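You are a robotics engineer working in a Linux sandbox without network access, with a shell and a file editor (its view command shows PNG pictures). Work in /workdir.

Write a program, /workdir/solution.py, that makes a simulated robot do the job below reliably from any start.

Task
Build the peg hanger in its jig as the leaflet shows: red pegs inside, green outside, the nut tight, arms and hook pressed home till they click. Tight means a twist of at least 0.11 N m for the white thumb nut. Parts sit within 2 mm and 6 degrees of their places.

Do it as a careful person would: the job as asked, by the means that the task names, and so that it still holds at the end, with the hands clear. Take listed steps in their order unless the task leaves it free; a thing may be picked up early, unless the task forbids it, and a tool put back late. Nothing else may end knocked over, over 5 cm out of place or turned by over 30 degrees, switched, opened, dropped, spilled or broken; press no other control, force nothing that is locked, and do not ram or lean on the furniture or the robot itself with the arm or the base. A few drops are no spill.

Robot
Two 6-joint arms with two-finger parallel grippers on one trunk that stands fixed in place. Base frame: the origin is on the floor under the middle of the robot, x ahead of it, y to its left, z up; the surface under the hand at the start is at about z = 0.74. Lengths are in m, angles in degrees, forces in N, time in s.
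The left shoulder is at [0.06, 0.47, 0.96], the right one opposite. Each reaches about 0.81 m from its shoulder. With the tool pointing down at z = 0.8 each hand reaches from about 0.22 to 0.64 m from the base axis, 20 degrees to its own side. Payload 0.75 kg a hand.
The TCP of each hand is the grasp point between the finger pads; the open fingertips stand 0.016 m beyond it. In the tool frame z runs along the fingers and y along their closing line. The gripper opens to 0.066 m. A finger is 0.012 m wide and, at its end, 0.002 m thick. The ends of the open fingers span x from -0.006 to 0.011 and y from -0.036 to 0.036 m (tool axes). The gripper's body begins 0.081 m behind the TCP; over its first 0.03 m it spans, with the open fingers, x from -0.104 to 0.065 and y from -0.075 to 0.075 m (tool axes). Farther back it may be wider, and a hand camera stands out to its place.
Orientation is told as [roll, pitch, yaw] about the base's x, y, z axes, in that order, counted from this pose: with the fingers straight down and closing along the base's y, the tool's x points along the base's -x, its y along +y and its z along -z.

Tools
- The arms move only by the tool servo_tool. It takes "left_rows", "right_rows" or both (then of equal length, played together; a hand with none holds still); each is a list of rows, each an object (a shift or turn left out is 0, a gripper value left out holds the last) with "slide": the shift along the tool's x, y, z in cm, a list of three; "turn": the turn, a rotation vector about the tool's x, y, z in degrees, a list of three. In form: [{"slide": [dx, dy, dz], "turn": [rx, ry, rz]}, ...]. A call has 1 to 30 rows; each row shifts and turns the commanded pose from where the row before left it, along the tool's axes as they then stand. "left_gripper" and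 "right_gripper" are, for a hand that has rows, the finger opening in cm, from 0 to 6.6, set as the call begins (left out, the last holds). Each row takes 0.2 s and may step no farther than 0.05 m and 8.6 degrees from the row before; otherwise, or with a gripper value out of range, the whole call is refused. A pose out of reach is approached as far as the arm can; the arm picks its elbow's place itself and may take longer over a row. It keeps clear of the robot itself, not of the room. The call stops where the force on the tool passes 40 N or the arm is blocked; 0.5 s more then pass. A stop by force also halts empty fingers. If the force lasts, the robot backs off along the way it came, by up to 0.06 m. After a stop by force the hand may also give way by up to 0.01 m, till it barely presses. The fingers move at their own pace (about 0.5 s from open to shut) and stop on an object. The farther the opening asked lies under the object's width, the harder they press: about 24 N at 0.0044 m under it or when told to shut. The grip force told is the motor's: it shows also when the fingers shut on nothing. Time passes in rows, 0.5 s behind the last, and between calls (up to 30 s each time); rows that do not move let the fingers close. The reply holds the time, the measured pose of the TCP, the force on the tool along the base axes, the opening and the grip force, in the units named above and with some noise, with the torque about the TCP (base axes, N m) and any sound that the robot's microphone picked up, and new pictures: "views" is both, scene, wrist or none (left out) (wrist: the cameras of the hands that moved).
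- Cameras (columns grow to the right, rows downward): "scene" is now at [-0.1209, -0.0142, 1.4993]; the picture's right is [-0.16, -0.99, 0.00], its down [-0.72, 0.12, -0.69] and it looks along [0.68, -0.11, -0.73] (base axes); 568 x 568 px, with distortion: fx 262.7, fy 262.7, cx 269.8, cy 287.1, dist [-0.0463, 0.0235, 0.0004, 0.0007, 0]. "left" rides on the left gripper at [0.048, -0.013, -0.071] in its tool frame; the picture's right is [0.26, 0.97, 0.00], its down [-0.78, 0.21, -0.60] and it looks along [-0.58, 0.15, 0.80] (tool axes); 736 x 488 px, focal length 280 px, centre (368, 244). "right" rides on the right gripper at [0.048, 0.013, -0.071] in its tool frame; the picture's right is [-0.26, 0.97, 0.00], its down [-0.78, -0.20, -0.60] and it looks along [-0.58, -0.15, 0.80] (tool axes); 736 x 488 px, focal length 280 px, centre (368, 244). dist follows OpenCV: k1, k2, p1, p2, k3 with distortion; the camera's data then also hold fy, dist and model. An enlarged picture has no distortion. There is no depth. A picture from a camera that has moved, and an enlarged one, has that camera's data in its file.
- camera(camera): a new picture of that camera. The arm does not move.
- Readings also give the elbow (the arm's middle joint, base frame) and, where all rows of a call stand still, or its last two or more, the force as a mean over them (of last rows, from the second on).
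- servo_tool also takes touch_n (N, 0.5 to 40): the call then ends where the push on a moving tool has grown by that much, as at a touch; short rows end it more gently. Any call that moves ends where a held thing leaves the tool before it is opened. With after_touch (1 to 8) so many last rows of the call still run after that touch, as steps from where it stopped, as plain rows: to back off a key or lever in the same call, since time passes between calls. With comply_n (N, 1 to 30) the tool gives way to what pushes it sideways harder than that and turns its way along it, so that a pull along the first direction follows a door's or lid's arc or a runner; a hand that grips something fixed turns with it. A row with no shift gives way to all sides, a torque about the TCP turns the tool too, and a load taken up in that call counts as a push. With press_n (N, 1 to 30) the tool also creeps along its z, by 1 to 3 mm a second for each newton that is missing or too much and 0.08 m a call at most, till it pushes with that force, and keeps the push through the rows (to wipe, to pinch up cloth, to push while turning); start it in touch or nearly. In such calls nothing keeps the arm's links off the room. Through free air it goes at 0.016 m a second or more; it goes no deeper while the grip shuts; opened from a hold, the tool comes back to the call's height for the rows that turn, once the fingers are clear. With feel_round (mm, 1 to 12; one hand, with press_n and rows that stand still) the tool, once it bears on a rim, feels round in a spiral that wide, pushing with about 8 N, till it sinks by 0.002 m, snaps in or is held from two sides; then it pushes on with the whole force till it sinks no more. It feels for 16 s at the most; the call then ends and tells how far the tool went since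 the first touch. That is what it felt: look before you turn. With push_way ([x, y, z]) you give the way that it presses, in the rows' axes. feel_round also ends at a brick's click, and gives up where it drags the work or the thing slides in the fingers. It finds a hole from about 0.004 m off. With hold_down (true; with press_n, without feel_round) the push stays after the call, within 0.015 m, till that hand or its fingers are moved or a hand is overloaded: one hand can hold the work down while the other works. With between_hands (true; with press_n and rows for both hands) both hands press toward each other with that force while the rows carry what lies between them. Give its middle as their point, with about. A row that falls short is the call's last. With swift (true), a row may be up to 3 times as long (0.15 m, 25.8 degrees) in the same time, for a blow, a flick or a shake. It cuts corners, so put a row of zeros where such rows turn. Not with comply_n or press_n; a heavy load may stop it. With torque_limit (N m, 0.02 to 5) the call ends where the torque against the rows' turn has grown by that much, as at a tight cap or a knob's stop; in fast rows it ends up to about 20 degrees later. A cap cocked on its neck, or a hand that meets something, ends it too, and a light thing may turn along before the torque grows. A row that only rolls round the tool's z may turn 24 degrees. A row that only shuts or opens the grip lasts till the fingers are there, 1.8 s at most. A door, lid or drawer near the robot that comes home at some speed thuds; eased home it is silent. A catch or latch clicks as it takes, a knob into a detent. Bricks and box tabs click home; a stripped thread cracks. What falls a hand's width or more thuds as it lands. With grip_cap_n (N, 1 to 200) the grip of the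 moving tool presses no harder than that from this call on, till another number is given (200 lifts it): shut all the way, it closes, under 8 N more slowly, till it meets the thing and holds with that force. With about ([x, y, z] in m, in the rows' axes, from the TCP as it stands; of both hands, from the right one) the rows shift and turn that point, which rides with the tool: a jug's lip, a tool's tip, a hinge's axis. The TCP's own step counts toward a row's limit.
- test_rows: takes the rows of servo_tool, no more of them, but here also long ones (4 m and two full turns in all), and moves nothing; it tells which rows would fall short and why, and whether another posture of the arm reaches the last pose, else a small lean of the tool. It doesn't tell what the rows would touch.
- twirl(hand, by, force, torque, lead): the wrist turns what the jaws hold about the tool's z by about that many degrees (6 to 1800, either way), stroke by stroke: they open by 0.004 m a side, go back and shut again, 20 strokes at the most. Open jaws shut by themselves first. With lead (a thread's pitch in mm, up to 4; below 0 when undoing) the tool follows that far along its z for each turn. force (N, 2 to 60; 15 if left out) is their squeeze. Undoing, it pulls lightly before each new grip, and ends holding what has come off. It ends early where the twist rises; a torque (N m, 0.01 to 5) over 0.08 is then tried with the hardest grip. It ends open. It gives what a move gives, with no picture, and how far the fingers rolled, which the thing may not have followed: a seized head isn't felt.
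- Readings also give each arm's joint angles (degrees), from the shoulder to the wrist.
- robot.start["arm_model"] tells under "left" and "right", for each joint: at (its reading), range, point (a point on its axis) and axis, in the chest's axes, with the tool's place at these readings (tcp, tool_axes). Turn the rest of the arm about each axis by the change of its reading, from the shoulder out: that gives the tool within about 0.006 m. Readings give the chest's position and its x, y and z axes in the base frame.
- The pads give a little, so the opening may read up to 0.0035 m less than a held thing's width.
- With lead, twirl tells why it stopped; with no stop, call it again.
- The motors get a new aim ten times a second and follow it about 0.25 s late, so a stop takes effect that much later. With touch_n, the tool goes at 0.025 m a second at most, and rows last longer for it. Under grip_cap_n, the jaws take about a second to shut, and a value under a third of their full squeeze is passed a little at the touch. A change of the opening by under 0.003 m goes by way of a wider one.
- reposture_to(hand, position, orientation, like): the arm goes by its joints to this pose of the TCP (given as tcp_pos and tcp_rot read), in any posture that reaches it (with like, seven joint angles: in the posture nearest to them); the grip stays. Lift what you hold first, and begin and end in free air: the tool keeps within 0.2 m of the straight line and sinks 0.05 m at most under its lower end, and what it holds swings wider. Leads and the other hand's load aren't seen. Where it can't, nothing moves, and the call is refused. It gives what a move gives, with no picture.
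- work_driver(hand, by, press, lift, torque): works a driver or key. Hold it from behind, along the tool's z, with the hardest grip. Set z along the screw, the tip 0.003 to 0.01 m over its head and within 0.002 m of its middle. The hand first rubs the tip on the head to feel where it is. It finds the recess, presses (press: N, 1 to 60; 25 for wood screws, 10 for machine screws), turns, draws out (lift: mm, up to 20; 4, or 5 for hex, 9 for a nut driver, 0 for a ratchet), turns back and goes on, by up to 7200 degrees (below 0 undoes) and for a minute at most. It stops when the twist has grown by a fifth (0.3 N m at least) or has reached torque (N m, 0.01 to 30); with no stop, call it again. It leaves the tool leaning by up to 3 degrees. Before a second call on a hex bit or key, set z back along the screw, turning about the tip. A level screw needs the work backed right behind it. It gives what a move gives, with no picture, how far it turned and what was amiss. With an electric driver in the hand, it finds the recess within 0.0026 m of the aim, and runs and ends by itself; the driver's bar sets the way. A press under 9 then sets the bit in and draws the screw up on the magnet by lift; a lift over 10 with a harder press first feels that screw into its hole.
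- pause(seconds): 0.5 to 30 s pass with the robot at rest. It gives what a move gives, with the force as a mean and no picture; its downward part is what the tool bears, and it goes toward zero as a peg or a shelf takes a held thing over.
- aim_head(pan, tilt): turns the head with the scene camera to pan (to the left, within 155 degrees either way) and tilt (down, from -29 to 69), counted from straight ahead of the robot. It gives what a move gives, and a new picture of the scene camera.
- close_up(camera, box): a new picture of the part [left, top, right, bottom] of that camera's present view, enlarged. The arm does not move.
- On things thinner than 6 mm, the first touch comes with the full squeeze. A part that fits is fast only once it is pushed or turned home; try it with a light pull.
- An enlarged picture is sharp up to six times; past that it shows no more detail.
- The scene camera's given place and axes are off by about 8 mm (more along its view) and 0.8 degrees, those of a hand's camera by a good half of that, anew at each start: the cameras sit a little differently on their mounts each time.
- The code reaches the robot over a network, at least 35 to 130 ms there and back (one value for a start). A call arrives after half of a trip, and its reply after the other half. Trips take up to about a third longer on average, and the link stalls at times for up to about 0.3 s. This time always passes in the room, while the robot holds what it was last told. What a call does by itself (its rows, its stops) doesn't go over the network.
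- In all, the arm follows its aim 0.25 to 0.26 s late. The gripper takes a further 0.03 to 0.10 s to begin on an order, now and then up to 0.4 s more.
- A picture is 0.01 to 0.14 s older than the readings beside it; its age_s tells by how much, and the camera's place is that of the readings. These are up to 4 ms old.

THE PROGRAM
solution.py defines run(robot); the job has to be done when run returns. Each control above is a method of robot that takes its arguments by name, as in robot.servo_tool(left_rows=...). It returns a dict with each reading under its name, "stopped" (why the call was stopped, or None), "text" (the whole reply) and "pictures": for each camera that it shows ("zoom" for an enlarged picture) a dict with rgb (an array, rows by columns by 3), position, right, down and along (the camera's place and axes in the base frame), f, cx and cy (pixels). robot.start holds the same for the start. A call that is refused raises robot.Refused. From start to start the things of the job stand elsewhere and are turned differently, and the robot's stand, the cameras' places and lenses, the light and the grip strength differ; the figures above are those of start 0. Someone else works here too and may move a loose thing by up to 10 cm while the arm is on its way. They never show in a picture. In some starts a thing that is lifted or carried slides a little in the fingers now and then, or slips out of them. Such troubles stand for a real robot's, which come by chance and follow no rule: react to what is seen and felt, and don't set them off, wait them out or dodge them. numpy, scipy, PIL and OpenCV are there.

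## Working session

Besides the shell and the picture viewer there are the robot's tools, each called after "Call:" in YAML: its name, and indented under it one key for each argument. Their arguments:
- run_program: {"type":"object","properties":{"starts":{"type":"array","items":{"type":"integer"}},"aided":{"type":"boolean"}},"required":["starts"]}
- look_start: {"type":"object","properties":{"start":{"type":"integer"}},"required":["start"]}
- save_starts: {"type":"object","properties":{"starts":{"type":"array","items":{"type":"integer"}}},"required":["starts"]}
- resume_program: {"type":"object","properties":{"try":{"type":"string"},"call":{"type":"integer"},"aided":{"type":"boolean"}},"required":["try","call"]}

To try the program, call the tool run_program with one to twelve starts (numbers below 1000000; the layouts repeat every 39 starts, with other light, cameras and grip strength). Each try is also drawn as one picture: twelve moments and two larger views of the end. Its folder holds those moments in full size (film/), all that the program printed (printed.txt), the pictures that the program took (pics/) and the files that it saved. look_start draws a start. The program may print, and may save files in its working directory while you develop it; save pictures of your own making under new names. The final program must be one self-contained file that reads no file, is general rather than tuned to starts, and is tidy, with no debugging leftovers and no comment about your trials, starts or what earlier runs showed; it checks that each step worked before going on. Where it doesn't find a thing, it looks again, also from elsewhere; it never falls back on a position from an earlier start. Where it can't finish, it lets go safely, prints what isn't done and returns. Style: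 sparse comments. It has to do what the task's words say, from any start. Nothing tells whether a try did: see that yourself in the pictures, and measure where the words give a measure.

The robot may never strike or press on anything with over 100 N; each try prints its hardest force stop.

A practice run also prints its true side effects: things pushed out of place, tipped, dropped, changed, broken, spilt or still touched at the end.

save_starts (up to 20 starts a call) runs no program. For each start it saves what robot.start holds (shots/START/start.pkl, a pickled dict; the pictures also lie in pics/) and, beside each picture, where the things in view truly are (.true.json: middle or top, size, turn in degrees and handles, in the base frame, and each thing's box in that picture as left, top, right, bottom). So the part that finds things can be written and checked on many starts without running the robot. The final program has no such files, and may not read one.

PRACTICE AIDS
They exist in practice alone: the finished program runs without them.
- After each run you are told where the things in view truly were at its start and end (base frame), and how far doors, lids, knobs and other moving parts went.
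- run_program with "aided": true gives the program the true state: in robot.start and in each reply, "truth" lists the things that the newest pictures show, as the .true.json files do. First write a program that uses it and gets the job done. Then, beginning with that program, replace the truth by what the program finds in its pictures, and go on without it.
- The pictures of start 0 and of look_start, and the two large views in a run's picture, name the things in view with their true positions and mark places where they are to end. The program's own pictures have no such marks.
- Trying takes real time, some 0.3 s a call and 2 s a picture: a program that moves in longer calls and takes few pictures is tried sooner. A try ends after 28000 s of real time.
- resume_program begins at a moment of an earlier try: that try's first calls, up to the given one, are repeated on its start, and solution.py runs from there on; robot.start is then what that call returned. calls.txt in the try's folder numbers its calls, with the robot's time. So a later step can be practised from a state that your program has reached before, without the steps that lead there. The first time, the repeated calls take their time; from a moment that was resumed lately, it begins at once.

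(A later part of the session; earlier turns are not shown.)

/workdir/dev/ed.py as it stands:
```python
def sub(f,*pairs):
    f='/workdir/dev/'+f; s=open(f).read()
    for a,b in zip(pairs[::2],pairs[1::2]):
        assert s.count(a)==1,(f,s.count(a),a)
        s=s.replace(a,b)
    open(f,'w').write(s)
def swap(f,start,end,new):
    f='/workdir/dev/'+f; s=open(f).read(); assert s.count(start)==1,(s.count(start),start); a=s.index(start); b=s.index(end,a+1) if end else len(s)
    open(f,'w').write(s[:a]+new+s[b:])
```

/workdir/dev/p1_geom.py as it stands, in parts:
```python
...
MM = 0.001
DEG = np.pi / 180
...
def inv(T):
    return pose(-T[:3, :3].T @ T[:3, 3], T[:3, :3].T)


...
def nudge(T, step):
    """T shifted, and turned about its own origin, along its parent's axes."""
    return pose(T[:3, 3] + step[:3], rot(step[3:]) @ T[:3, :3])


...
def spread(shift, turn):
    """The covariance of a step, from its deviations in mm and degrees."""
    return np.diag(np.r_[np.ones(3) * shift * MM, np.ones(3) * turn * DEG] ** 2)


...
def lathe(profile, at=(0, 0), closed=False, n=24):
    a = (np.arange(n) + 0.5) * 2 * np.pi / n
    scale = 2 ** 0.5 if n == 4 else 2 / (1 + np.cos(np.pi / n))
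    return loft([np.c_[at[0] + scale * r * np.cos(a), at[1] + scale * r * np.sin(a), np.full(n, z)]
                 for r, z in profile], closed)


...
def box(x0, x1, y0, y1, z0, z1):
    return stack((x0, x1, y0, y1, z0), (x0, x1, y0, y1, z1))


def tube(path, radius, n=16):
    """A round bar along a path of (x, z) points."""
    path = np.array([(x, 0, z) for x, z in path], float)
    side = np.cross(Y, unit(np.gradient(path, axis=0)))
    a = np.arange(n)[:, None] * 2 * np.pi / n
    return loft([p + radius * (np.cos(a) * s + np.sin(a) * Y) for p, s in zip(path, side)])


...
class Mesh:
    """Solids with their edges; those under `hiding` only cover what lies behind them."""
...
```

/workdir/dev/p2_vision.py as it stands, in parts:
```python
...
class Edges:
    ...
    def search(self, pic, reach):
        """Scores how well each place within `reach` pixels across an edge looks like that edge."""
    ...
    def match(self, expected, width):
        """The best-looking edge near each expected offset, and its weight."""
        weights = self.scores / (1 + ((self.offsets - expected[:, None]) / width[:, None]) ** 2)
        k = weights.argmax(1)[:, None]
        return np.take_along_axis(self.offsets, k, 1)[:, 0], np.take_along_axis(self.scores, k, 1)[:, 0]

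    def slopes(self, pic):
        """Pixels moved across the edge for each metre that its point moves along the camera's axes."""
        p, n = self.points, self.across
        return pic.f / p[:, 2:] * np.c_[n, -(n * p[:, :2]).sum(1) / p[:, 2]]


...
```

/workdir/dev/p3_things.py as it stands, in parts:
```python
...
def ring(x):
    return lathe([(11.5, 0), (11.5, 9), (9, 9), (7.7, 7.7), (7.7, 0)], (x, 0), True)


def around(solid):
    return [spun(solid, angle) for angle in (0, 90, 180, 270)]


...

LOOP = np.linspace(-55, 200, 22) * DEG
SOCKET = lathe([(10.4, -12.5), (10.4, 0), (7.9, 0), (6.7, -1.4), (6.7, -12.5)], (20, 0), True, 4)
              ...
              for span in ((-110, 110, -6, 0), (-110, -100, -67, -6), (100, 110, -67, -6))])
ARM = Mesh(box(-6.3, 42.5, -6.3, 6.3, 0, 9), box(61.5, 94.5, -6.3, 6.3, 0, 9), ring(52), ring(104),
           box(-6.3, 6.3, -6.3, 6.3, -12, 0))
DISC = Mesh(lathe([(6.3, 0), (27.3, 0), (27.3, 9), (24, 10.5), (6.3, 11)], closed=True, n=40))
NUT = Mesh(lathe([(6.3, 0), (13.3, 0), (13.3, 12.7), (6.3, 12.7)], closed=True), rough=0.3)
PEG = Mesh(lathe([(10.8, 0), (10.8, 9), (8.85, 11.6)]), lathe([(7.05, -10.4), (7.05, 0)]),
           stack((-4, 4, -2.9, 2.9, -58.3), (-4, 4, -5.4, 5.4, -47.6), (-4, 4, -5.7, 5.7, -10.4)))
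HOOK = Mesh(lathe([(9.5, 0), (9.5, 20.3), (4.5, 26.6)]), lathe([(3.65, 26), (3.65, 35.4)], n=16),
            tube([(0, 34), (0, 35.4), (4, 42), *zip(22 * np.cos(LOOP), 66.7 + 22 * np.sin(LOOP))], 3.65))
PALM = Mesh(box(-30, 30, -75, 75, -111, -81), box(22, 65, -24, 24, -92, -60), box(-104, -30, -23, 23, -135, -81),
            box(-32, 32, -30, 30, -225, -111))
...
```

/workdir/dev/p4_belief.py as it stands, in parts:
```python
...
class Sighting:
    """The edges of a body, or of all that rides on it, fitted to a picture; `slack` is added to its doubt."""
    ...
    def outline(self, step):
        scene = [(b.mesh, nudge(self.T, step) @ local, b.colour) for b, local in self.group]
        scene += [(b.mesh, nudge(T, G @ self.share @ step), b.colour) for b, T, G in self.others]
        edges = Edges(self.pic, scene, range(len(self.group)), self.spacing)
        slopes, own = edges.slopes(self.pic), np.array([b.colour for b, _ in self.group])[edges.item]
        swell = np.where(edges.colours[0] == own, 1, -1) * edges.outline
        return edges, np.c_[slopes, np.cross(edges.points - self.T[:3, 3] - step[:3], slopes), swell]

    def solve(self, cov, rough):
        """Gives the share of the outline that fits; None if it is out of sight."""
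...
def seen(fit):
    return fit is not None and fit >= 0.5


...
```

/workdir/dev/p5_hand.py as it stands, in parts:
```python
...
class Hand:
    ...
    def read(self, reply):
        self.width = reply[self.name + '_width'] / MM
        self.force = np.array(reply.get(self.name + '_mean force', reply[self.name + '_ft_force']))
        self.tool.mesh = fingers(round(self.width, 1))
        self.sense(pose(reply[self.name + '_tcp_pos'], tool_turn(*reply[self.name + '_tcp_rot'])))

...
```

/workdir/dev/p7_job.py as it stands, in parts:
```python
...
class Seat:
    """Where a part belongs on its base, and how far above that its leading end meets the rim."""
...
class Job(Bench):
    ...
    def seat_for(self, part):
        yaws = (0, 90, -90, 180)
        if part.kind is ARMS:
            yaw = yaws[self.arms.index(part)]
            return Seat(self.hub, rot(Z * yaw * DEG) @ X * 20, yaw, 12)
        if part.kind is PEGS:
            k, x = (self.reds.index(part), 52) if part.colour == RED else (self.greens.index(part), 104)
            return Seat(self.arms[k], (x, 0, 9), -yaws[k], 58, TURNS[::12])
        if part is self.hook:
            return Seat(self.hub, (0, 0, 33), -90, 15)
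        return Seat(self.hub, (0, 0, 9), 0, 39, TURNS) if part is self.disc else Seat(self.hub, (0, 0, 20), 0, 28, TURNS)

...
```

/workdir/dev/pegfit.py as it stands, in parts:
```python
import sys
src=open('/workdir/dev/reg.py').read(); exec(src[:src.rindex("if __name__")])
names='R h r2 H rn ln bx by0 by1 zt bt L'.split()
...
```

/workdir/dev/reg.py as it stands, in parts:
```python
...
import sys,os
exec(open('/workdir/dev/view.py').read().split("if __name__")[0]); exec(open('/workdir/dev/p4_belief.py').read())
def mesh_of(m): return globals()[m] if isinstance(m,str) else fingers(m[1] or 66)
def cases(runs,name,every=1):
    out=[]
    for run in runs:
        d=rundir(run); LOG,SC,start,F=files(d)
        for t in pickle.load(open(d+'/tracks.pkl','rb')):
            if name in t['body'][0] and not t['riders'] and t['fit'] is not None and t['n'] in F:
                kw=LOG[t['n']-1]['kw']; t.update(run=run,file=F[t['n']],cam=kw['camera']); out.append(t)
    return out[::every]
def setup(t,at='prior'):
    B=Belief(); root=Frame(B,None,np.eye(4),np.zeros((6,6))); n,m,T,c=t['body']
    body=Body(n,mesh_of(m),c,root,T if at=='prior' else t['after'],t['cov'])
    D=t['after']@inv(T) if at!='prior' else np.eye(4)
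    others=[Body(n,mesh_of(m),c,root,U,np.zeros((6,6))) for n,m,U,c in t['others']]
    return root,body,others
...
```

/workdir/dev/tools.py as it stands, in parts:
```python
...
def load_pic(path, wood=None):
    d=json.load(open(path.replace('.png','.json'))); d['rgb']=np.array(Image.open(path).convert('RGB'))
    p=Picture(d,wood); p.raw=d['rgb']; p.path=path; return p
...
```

View /workdir/tmp/b.png

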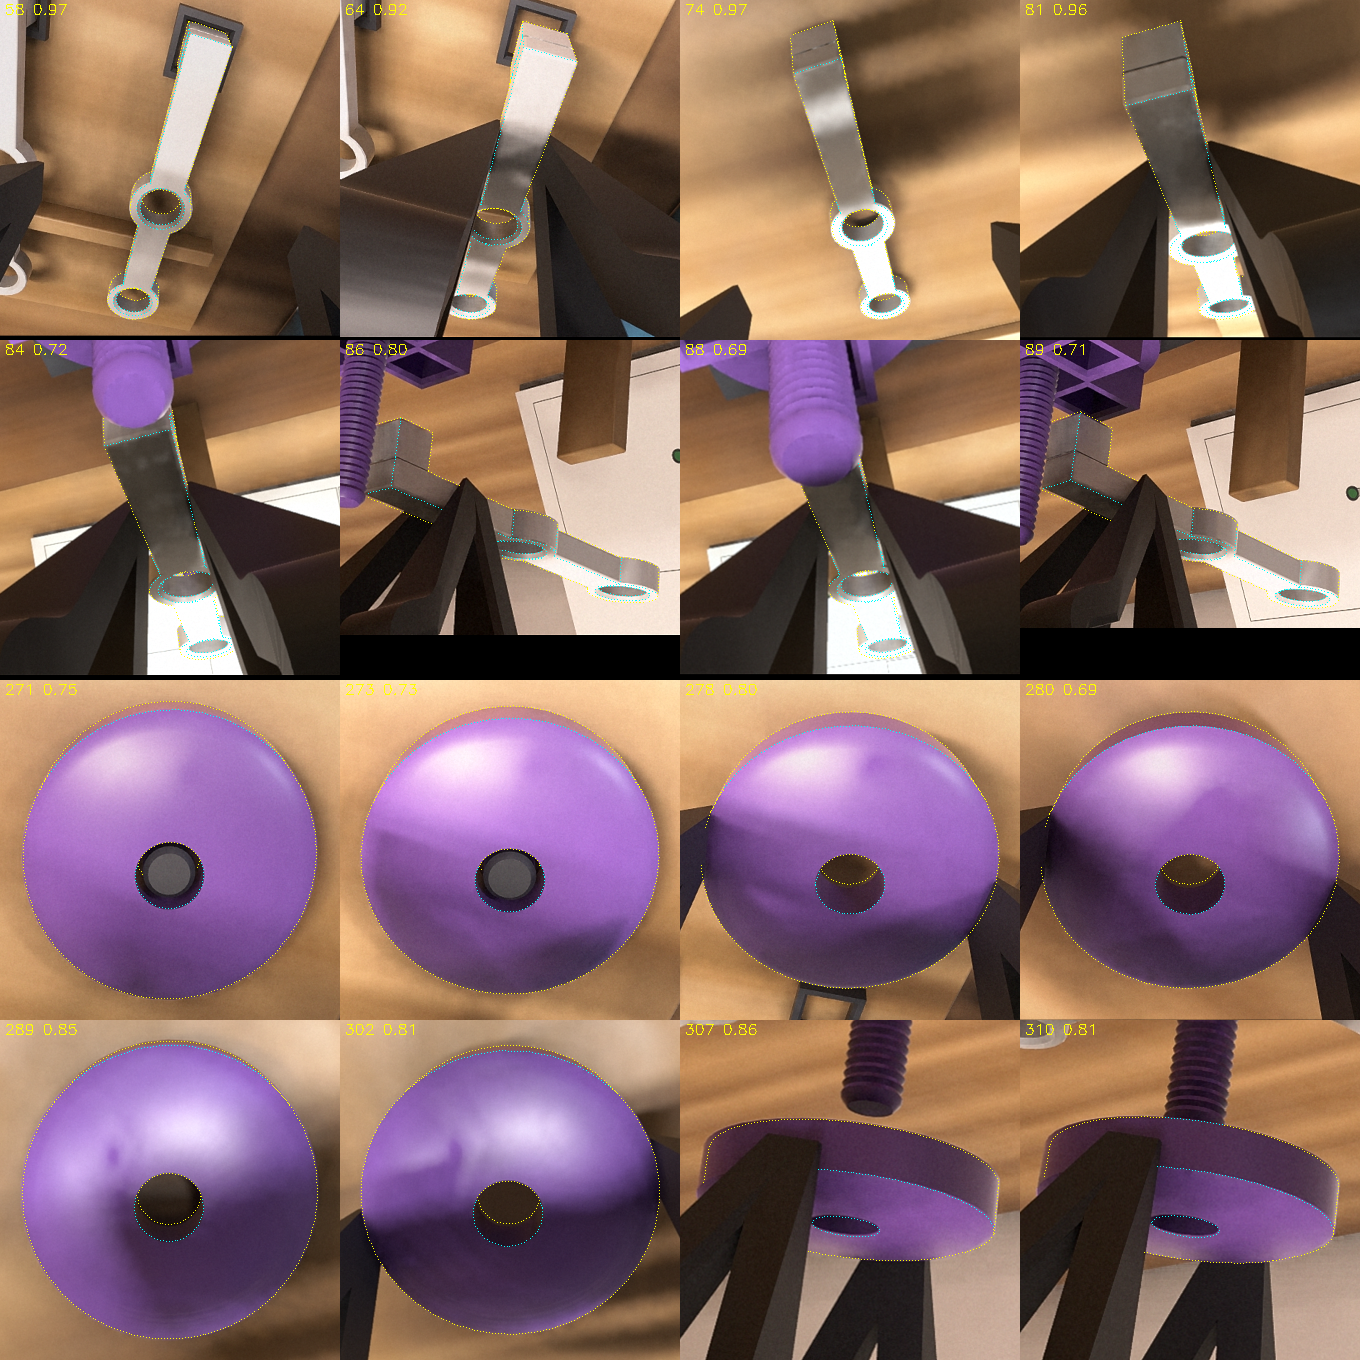

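```bash
cd /workdir/dev; cat > shapefit.py <<'E'
import sys
src=open('/workdir/dev/reg.py').read(); exec(src[:src.rindex("if __name__")])
which=sys.argv[1]
def hook(z0,R,h,r2,H,rt,zk,xk,zk2,RL,zc,a0,a1):
    L=np.linspace(a0*5,a1*5,22)*DEG
    return Mesh(lathe([(R,z0),(R,h),(r2,H)]),lathe([(rt,26),(rt,zk)],n=16),tube([(0,34),(0,zk),(xk,zk2),*zip(RL*np.cos(L),zc+RL*np.sin(L))],rt))
def disc(r,R,h,R2,h2,H): return Mesh(lathe([(r,0),(R,0),(R,h),(R2,h2),(r,H)],closed=True,n=40))
def nut(r,R,H): return Mesh(lathe([(r,0),(R,0),(R,H),(r,H)],closed=True),rough=.3)
def arm(x0,w,H,R,r,rc,xa,xb,tw,td):
    ring=lambda x: lathe([(R,0),(R,H),(rc,H),(r,H-1.3),(r,0)],(x,0),True)
    return Mesh(box(-x0,42.5,-w,w,0,H),box(61.5,94.5,-w,w,0,H),ring(xa),ring(xb),box(-tw,tw,-tw,tw,-td,0))
def hub(R,z0,z1,so,si,sc,sx,rs,zs,rt,zt):
    S=lathe([(so,z1),(so,0),(sc,0),(si,-1.4),(si,z1)],(sx,0),True,4)
    return Mesh(lathe([(R,z0),(R,z1)],n=40),*around(S),lathe([(rs,z1),(rs,zs),(rt,zt)]))
f,G,v0={'hook':(hook,'HOOK',[0,9.5,20.3,4.5,26.6,3.65,35.4,4,42,22,66.7,-11,40]),'disc':(disc,'DISC',[6.3,27.3,9,24,10.5,11]),'nut':(nut,'NUT',[6.3,13.3,12.7]),
 'arm':(arm,'ARM',[6.3,6.3,9,11.5,7.7,9,52,104,6.3,12]),'hub':(hub,'HUB',[33,-15.4,-12.5,10.4,6.7,7.9,20,5.9,45.5,4.45,48])}[which]
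names=f.__code__.co_varnames[:len(v0)]; mk=lambda v:f(*v)
C=[t for t in cases(sys.argv[2].split(','),which) if t['fit']>0.6]; C=C[::len(C)//70+1]
P=[load_pic(t['file'],t['wood']) for t in C]; print(len(C))
v=np.array(v0,float)
for it in range(3):
    M0=globals()[G]=mk(v); D=[(mk(v+0.01*e).points-M0.points)/0.01 for e in np.eye(len(v))]
    A=np.eye(len(v))/0.5**2; b=A@(v0-v); fits=[]
    for t,p in zip(C,P):
        root,body,others=setup(t); s=Sighting(p,root,body,others,slack=spread(.3,.5))
        if not seen(s.fit): continue
        fits.append(s.fit); s.spacing=3; E,J=s.outline(s.step); E.search(p,4); sig=np.hypot(.45,.15*MM*p.f/E.points[:,2]); off,sc=E.match(np.zeros(len(J)),2*sig)
        Rm=nudge(s.T,s.step)[:3,:3]; e=M0.edges[E.edge]; sl=E.slopes(p)
        K=np.array([(((d[e[:,0]]*(1-E.along[:,None])+d[e[:,1]]*E.along[:,None])@Rm.T)*sl).sum(1) for d in D]).T
        w=sc/(1+(off/(2.5*sig))**2)**2/sig**2*0.2; Pi=np.linalg.inv(block_diag(t['cov']+spread(.7,1),.3**2))
        N=J.T*w@J+Pi; M=K.T*w@J@np.linalg.inv(N)
        A+=K.T*w@K-M@(J.T*w@K); b+=K.T*w@off-M@(J.T*w@off-Pi@np.r_[s.step,0])
    v=v+1.2*np.linalg.solve(A,b); print(which,round(np.mean(fits),3),dict(zip(names,v.round(2).tolist())))
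E
export OMP_NUM_THREADS=1; R=014/0,014/1,014/2,014/3; (for n in hook disc nut; do python3 shapefit.py $n $R; done) > ../tmp/r1 & (for n in arm hub; do python3 shapefit.py $n $R; done) > ../tmp/r2; wait; cat ../tmp/r1 ../tmp/r2
```

```text
33
hook 0.871 {'z0': 0.7, 'R': 9.54, 'h': 20.69, 'r2': 4.26, 'H': 26.44, 'rt': 3.6, 'zk': 35.27, 'xk': 3.67, 'zk2': 41.43, 'RL': 21.73, 'zc': 66.55, 'a0': -11.12, 'a1': 40.24}
hook 0.9 {'z0': 1.12, 'R': 9.56, 'h': 20.94, 'r2': 4.16, 'H': 26.42, 'rt': 3.61, 'zk': 35.09, 'xk': 3.54, 'zk2': 41.29, 'RL': 21.76, 'zc': 66.62, 'a0': -11.22, 'a1': 40.59}
hook 0.903 {'z0': 1.19, 'R': 9.57, 'h': 20.97, 'r2': 4.09, 'H': 26.33, 'rt': 3.62, 'zk': 34.93, 'xk': 3.5, 'zk2': 41.22, 'RL': 21.75, 'zc': 66.63, 'a0': -11.18, 'a1': 40.84}
48
disc 0.942 {'r': 6.4, 'R': 27.73, 'h': 8.9, 'R2': 24.5, 'h2': 10.92, 'H': 10.94}
disc 0.951 {'r': 6.41, 'R': 27.76, 'h': 8.81, 'R2': 24.64, 'h2': 10.98, 'H': 10.91}
disc 0.953 {'r': 6.41, 'R': 27.77, 'h': 8.79, 'R2': 24.78, 'h2': 10.97, 'H': 10.91}
58
nut 0.924 {'r': 6.35, 'R': 13.34, 'H': 12.57}
nut 0.923 {'r': 6.37, 'R': 13.37, 'H': 12.51}
nut 0.926 {'r': 6.39, 'R': 13.39, 'H': 12.48}
62
arm 0.891 {'x0': 6.31, 'w': 6.35, 'H': 8.79, 'R': 11.82, 'r': 7.75, 'rc': 8.9, 'xa': 51.96, 'xb': 103.77, 'tw': 6.36, 'td': 11.97}
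arm 0.917 {'x0': 6.39, 'w': 6.36, 'H': 8.71, 'R': 11.92, 'r': 7.76, 'rc': 8.85, 'xa': 51.81, 'xb': 103.54, 'tw': 6.39, 'td': 11.9}
arm 0.919 {'x0': 6.48, 'w': 6.36, 'H': 8.68, 'R': 11.94, 'r': 7.76, 'rc': 8.81, 'xa': 51.64, 'xb': 103.33, 'tw': 6.4, 'td': 11.87}
66
hub 0.941 {'R': 32.93, 'z0': -15.28, 'z1': -12.51, 'so': 10.35, 'si': 6.72, 'sc': 7.86, 'sx': 19.89, 'rs': 5.87, 'zs': 45.4, 'rt': 4.46, 'zt': 47.88}
hub 0.936 {'R': 32.94, 'z0': -15.24, 'z1': -12.5, 'so': 10.35, 'si': 6.72, 'sc': 7.86, 'sx': 19.9, 'rs': 5.87, 'zs': 45.41, 'rt': 4.46, 'zt': 47.88}
hub 0.939 {'R': 32.94, 'z0': -15.24, 'z1': -12.5, 'so': 10.35, 'si': 6.72, 'sc': 7.86, 'sx': 19.9, 'rs': 5.86, 'zs': 45.4, 'rt': 4.46, 'zt': 47.88}
```

```bash
cd /workdir/dev; python3 - <<'E'
from ed import *
sub('p3_things.py','lathe([(11.5, 0), (11.5, 9), (9, 9), (7.7, 7.7), (7.7, 0)]','lathe([(11.9, 0), (11.9, 8.8), (8.9, 8.8), (7.75, 7.5), (7.75, 0)]',
'box(-6.3, 42.5, -6.3, 6.3, 0, 9), box(61.5, 94.5, -6.3, 6.3, 0, 9)','box(-6.35, 42.2, -6.35, 6.35, 0, 8.8), box(61.8, 94.2, -6.35, 6.35, 0, 8.8)',
'box(-6.3, 6.3, -6.3, 6.3, -12, 0)','box(-6.35, 6.35, -6.35, 6.35, -12, 0)',
'[(6.3, 0), (27.3, 0), (27.3, 9), (24, 10.5), (6.3, 11)]','[(6.4, 0), (27.7, 0), (27.7, 8.8), (24.7, 11), (6.4, 11)]',
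'[(6.3, 0), (13.3, 0), (13.3, 12.7), (6.3, 12.7)]','[(6.4, 0), (13.4, 0), (13.4, 12.6), (6.4, 12.6)]',
'np.linspace(-55, 200, 22)','np.linspace(-56, 204, 22)')
swap('p3_things.py','HOOK = Mesh','PALM = Mesh','''HOOK = Mesh(lathe([(9.55, 0), (9.55, 19.8), (4.1, 25.1)]), lathe([(3.6, 24.8), (3.6, 33.7)], n=16),
            tube([(0, 32.6), (0, 33.7), (3.5, 40), *zip(21.8 * np.cos(LOOP), 65.4 + 21.8 * np.sin(LOOP))], 3.6))
''')
sub('p7_job.py','Seat(self.hub, (0, 0, 33), -90, 15)','Seat(self.hub, (0, 0, 36), -90, 12)')
E
cd ..; awk '/>> TIGHTEN/,/CKPT step06/' runs/014_start1/trace.txt | grep -E "push|REL|grip|settle" | awk '{ if ($2=="REL") print $1,$5,$6,$7,$8,$9; else if ($3=="push") print $1,"T",$NF; else if ($3=="settle") print $1,"settle",$4; else print $1,$3,$(NF-7),$(NF-6),$NF}' | tr '\n' ';' | cut -c1-4000; for s in 0 2; do echo; grep CKPT runs/014_start$s/trace.txt | awk '{print $1}' | tr '\n' ' '; done
```

```text
385 tip [ 0. -0.1 12.1];386 settle True;387 grip 28.7 F 0.02;389 T -0.14;390 T -0.01;391 grip 42.6 F 0.06;395 tip [-0.1 -0.1 10.6] turn;399 settle True;400 grip w 28.7 0.03;401 T 0.09;402 T 0.07;403 grip 41.6 F 0.10;406 tip [-0.1 -0.1 10.4] turn;407 settle True;408 grip 28.1 F 0.01;409 T -0.06;410 T -0.08;411 T -0.06;412 T -0.11;413 T -0.11;414 T -0.10;415 T -0.08;416 T -0.09;417 T -0.09;418 T -0.11;419 T -0.07;420 T -0.08;421 T -0.10;422 T -0.10;423 T -0.05;424 T -0.08;425 T -0.06;426 T -0.08;427 T -0.08;428 T -0.08;429 T -0.10;430 T -0.11;431 T -0.11;432 T -0.11;433 T -0.12;434 T -0.10;435 T -0.09;436 T -0.08;437 T -0.06;438 T -0.08;439 T -0.07;440 T -0.08;441 T -0.06;442 T -0.08;443 T -0.10;444 T 0.07;445 grip w 42.2 0.02;449 tip [-0.1 -0.1 8.9] turn;449 settle True;450 grip w 28.1 0.02;452 T -0.07;453 T 0.07;454 grip w 41.6 -0.01;458 tip [-0.2 -0.2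 7.2] turn;461 settle True;462 grip w 26.7 0.05;464 T -0.06;465 T -0.01;466 grip 41.6 F 0.00;470 tip [-0.2 -0.1 5.8] turn;473 settle True;474 grip w 26.7 -0.06;476 T -0.11;477 T 0.06;478 grip w 41.6 0.04;482 tip [-0.2 -0.1 4.2] turn;488 settle True;489 grip w 28.1 -0.04;491 T -0.07;492 T -0.05;493 grip 41.6 F -0.07;497 tip [-0.2 -0.1 2.7] turn;499 settle True;500 grip w 27.7 0.03;502 T -0.09;503 T -0.02;504 grip w 41.6 0.04;508 tip [-0.2 -0.1 1.3] turn;510 settle True;511 grip w 28.1 0.02;512 T -0.03;513 T 0.02;514 grip 41.9 F 0.02;517 tip [-0.2 -0.1 0.7] turn;523 settle True;524 grip w 27.4 -0.02;525 T -0.07;526 T -0.09;527 T -0.09;528 T -0.10;529 T -0.11;530 T -0.11;531 T -0.12;532 T -0.19;533 T -0.13;534 T -0.29;535 T -0.32;536 grip w 42.2 -0.05;

52 99 150 198 247 301 468 504 543 577 612 643 682 712 
53 100 147 205 256 307 452 487 520 549 
```

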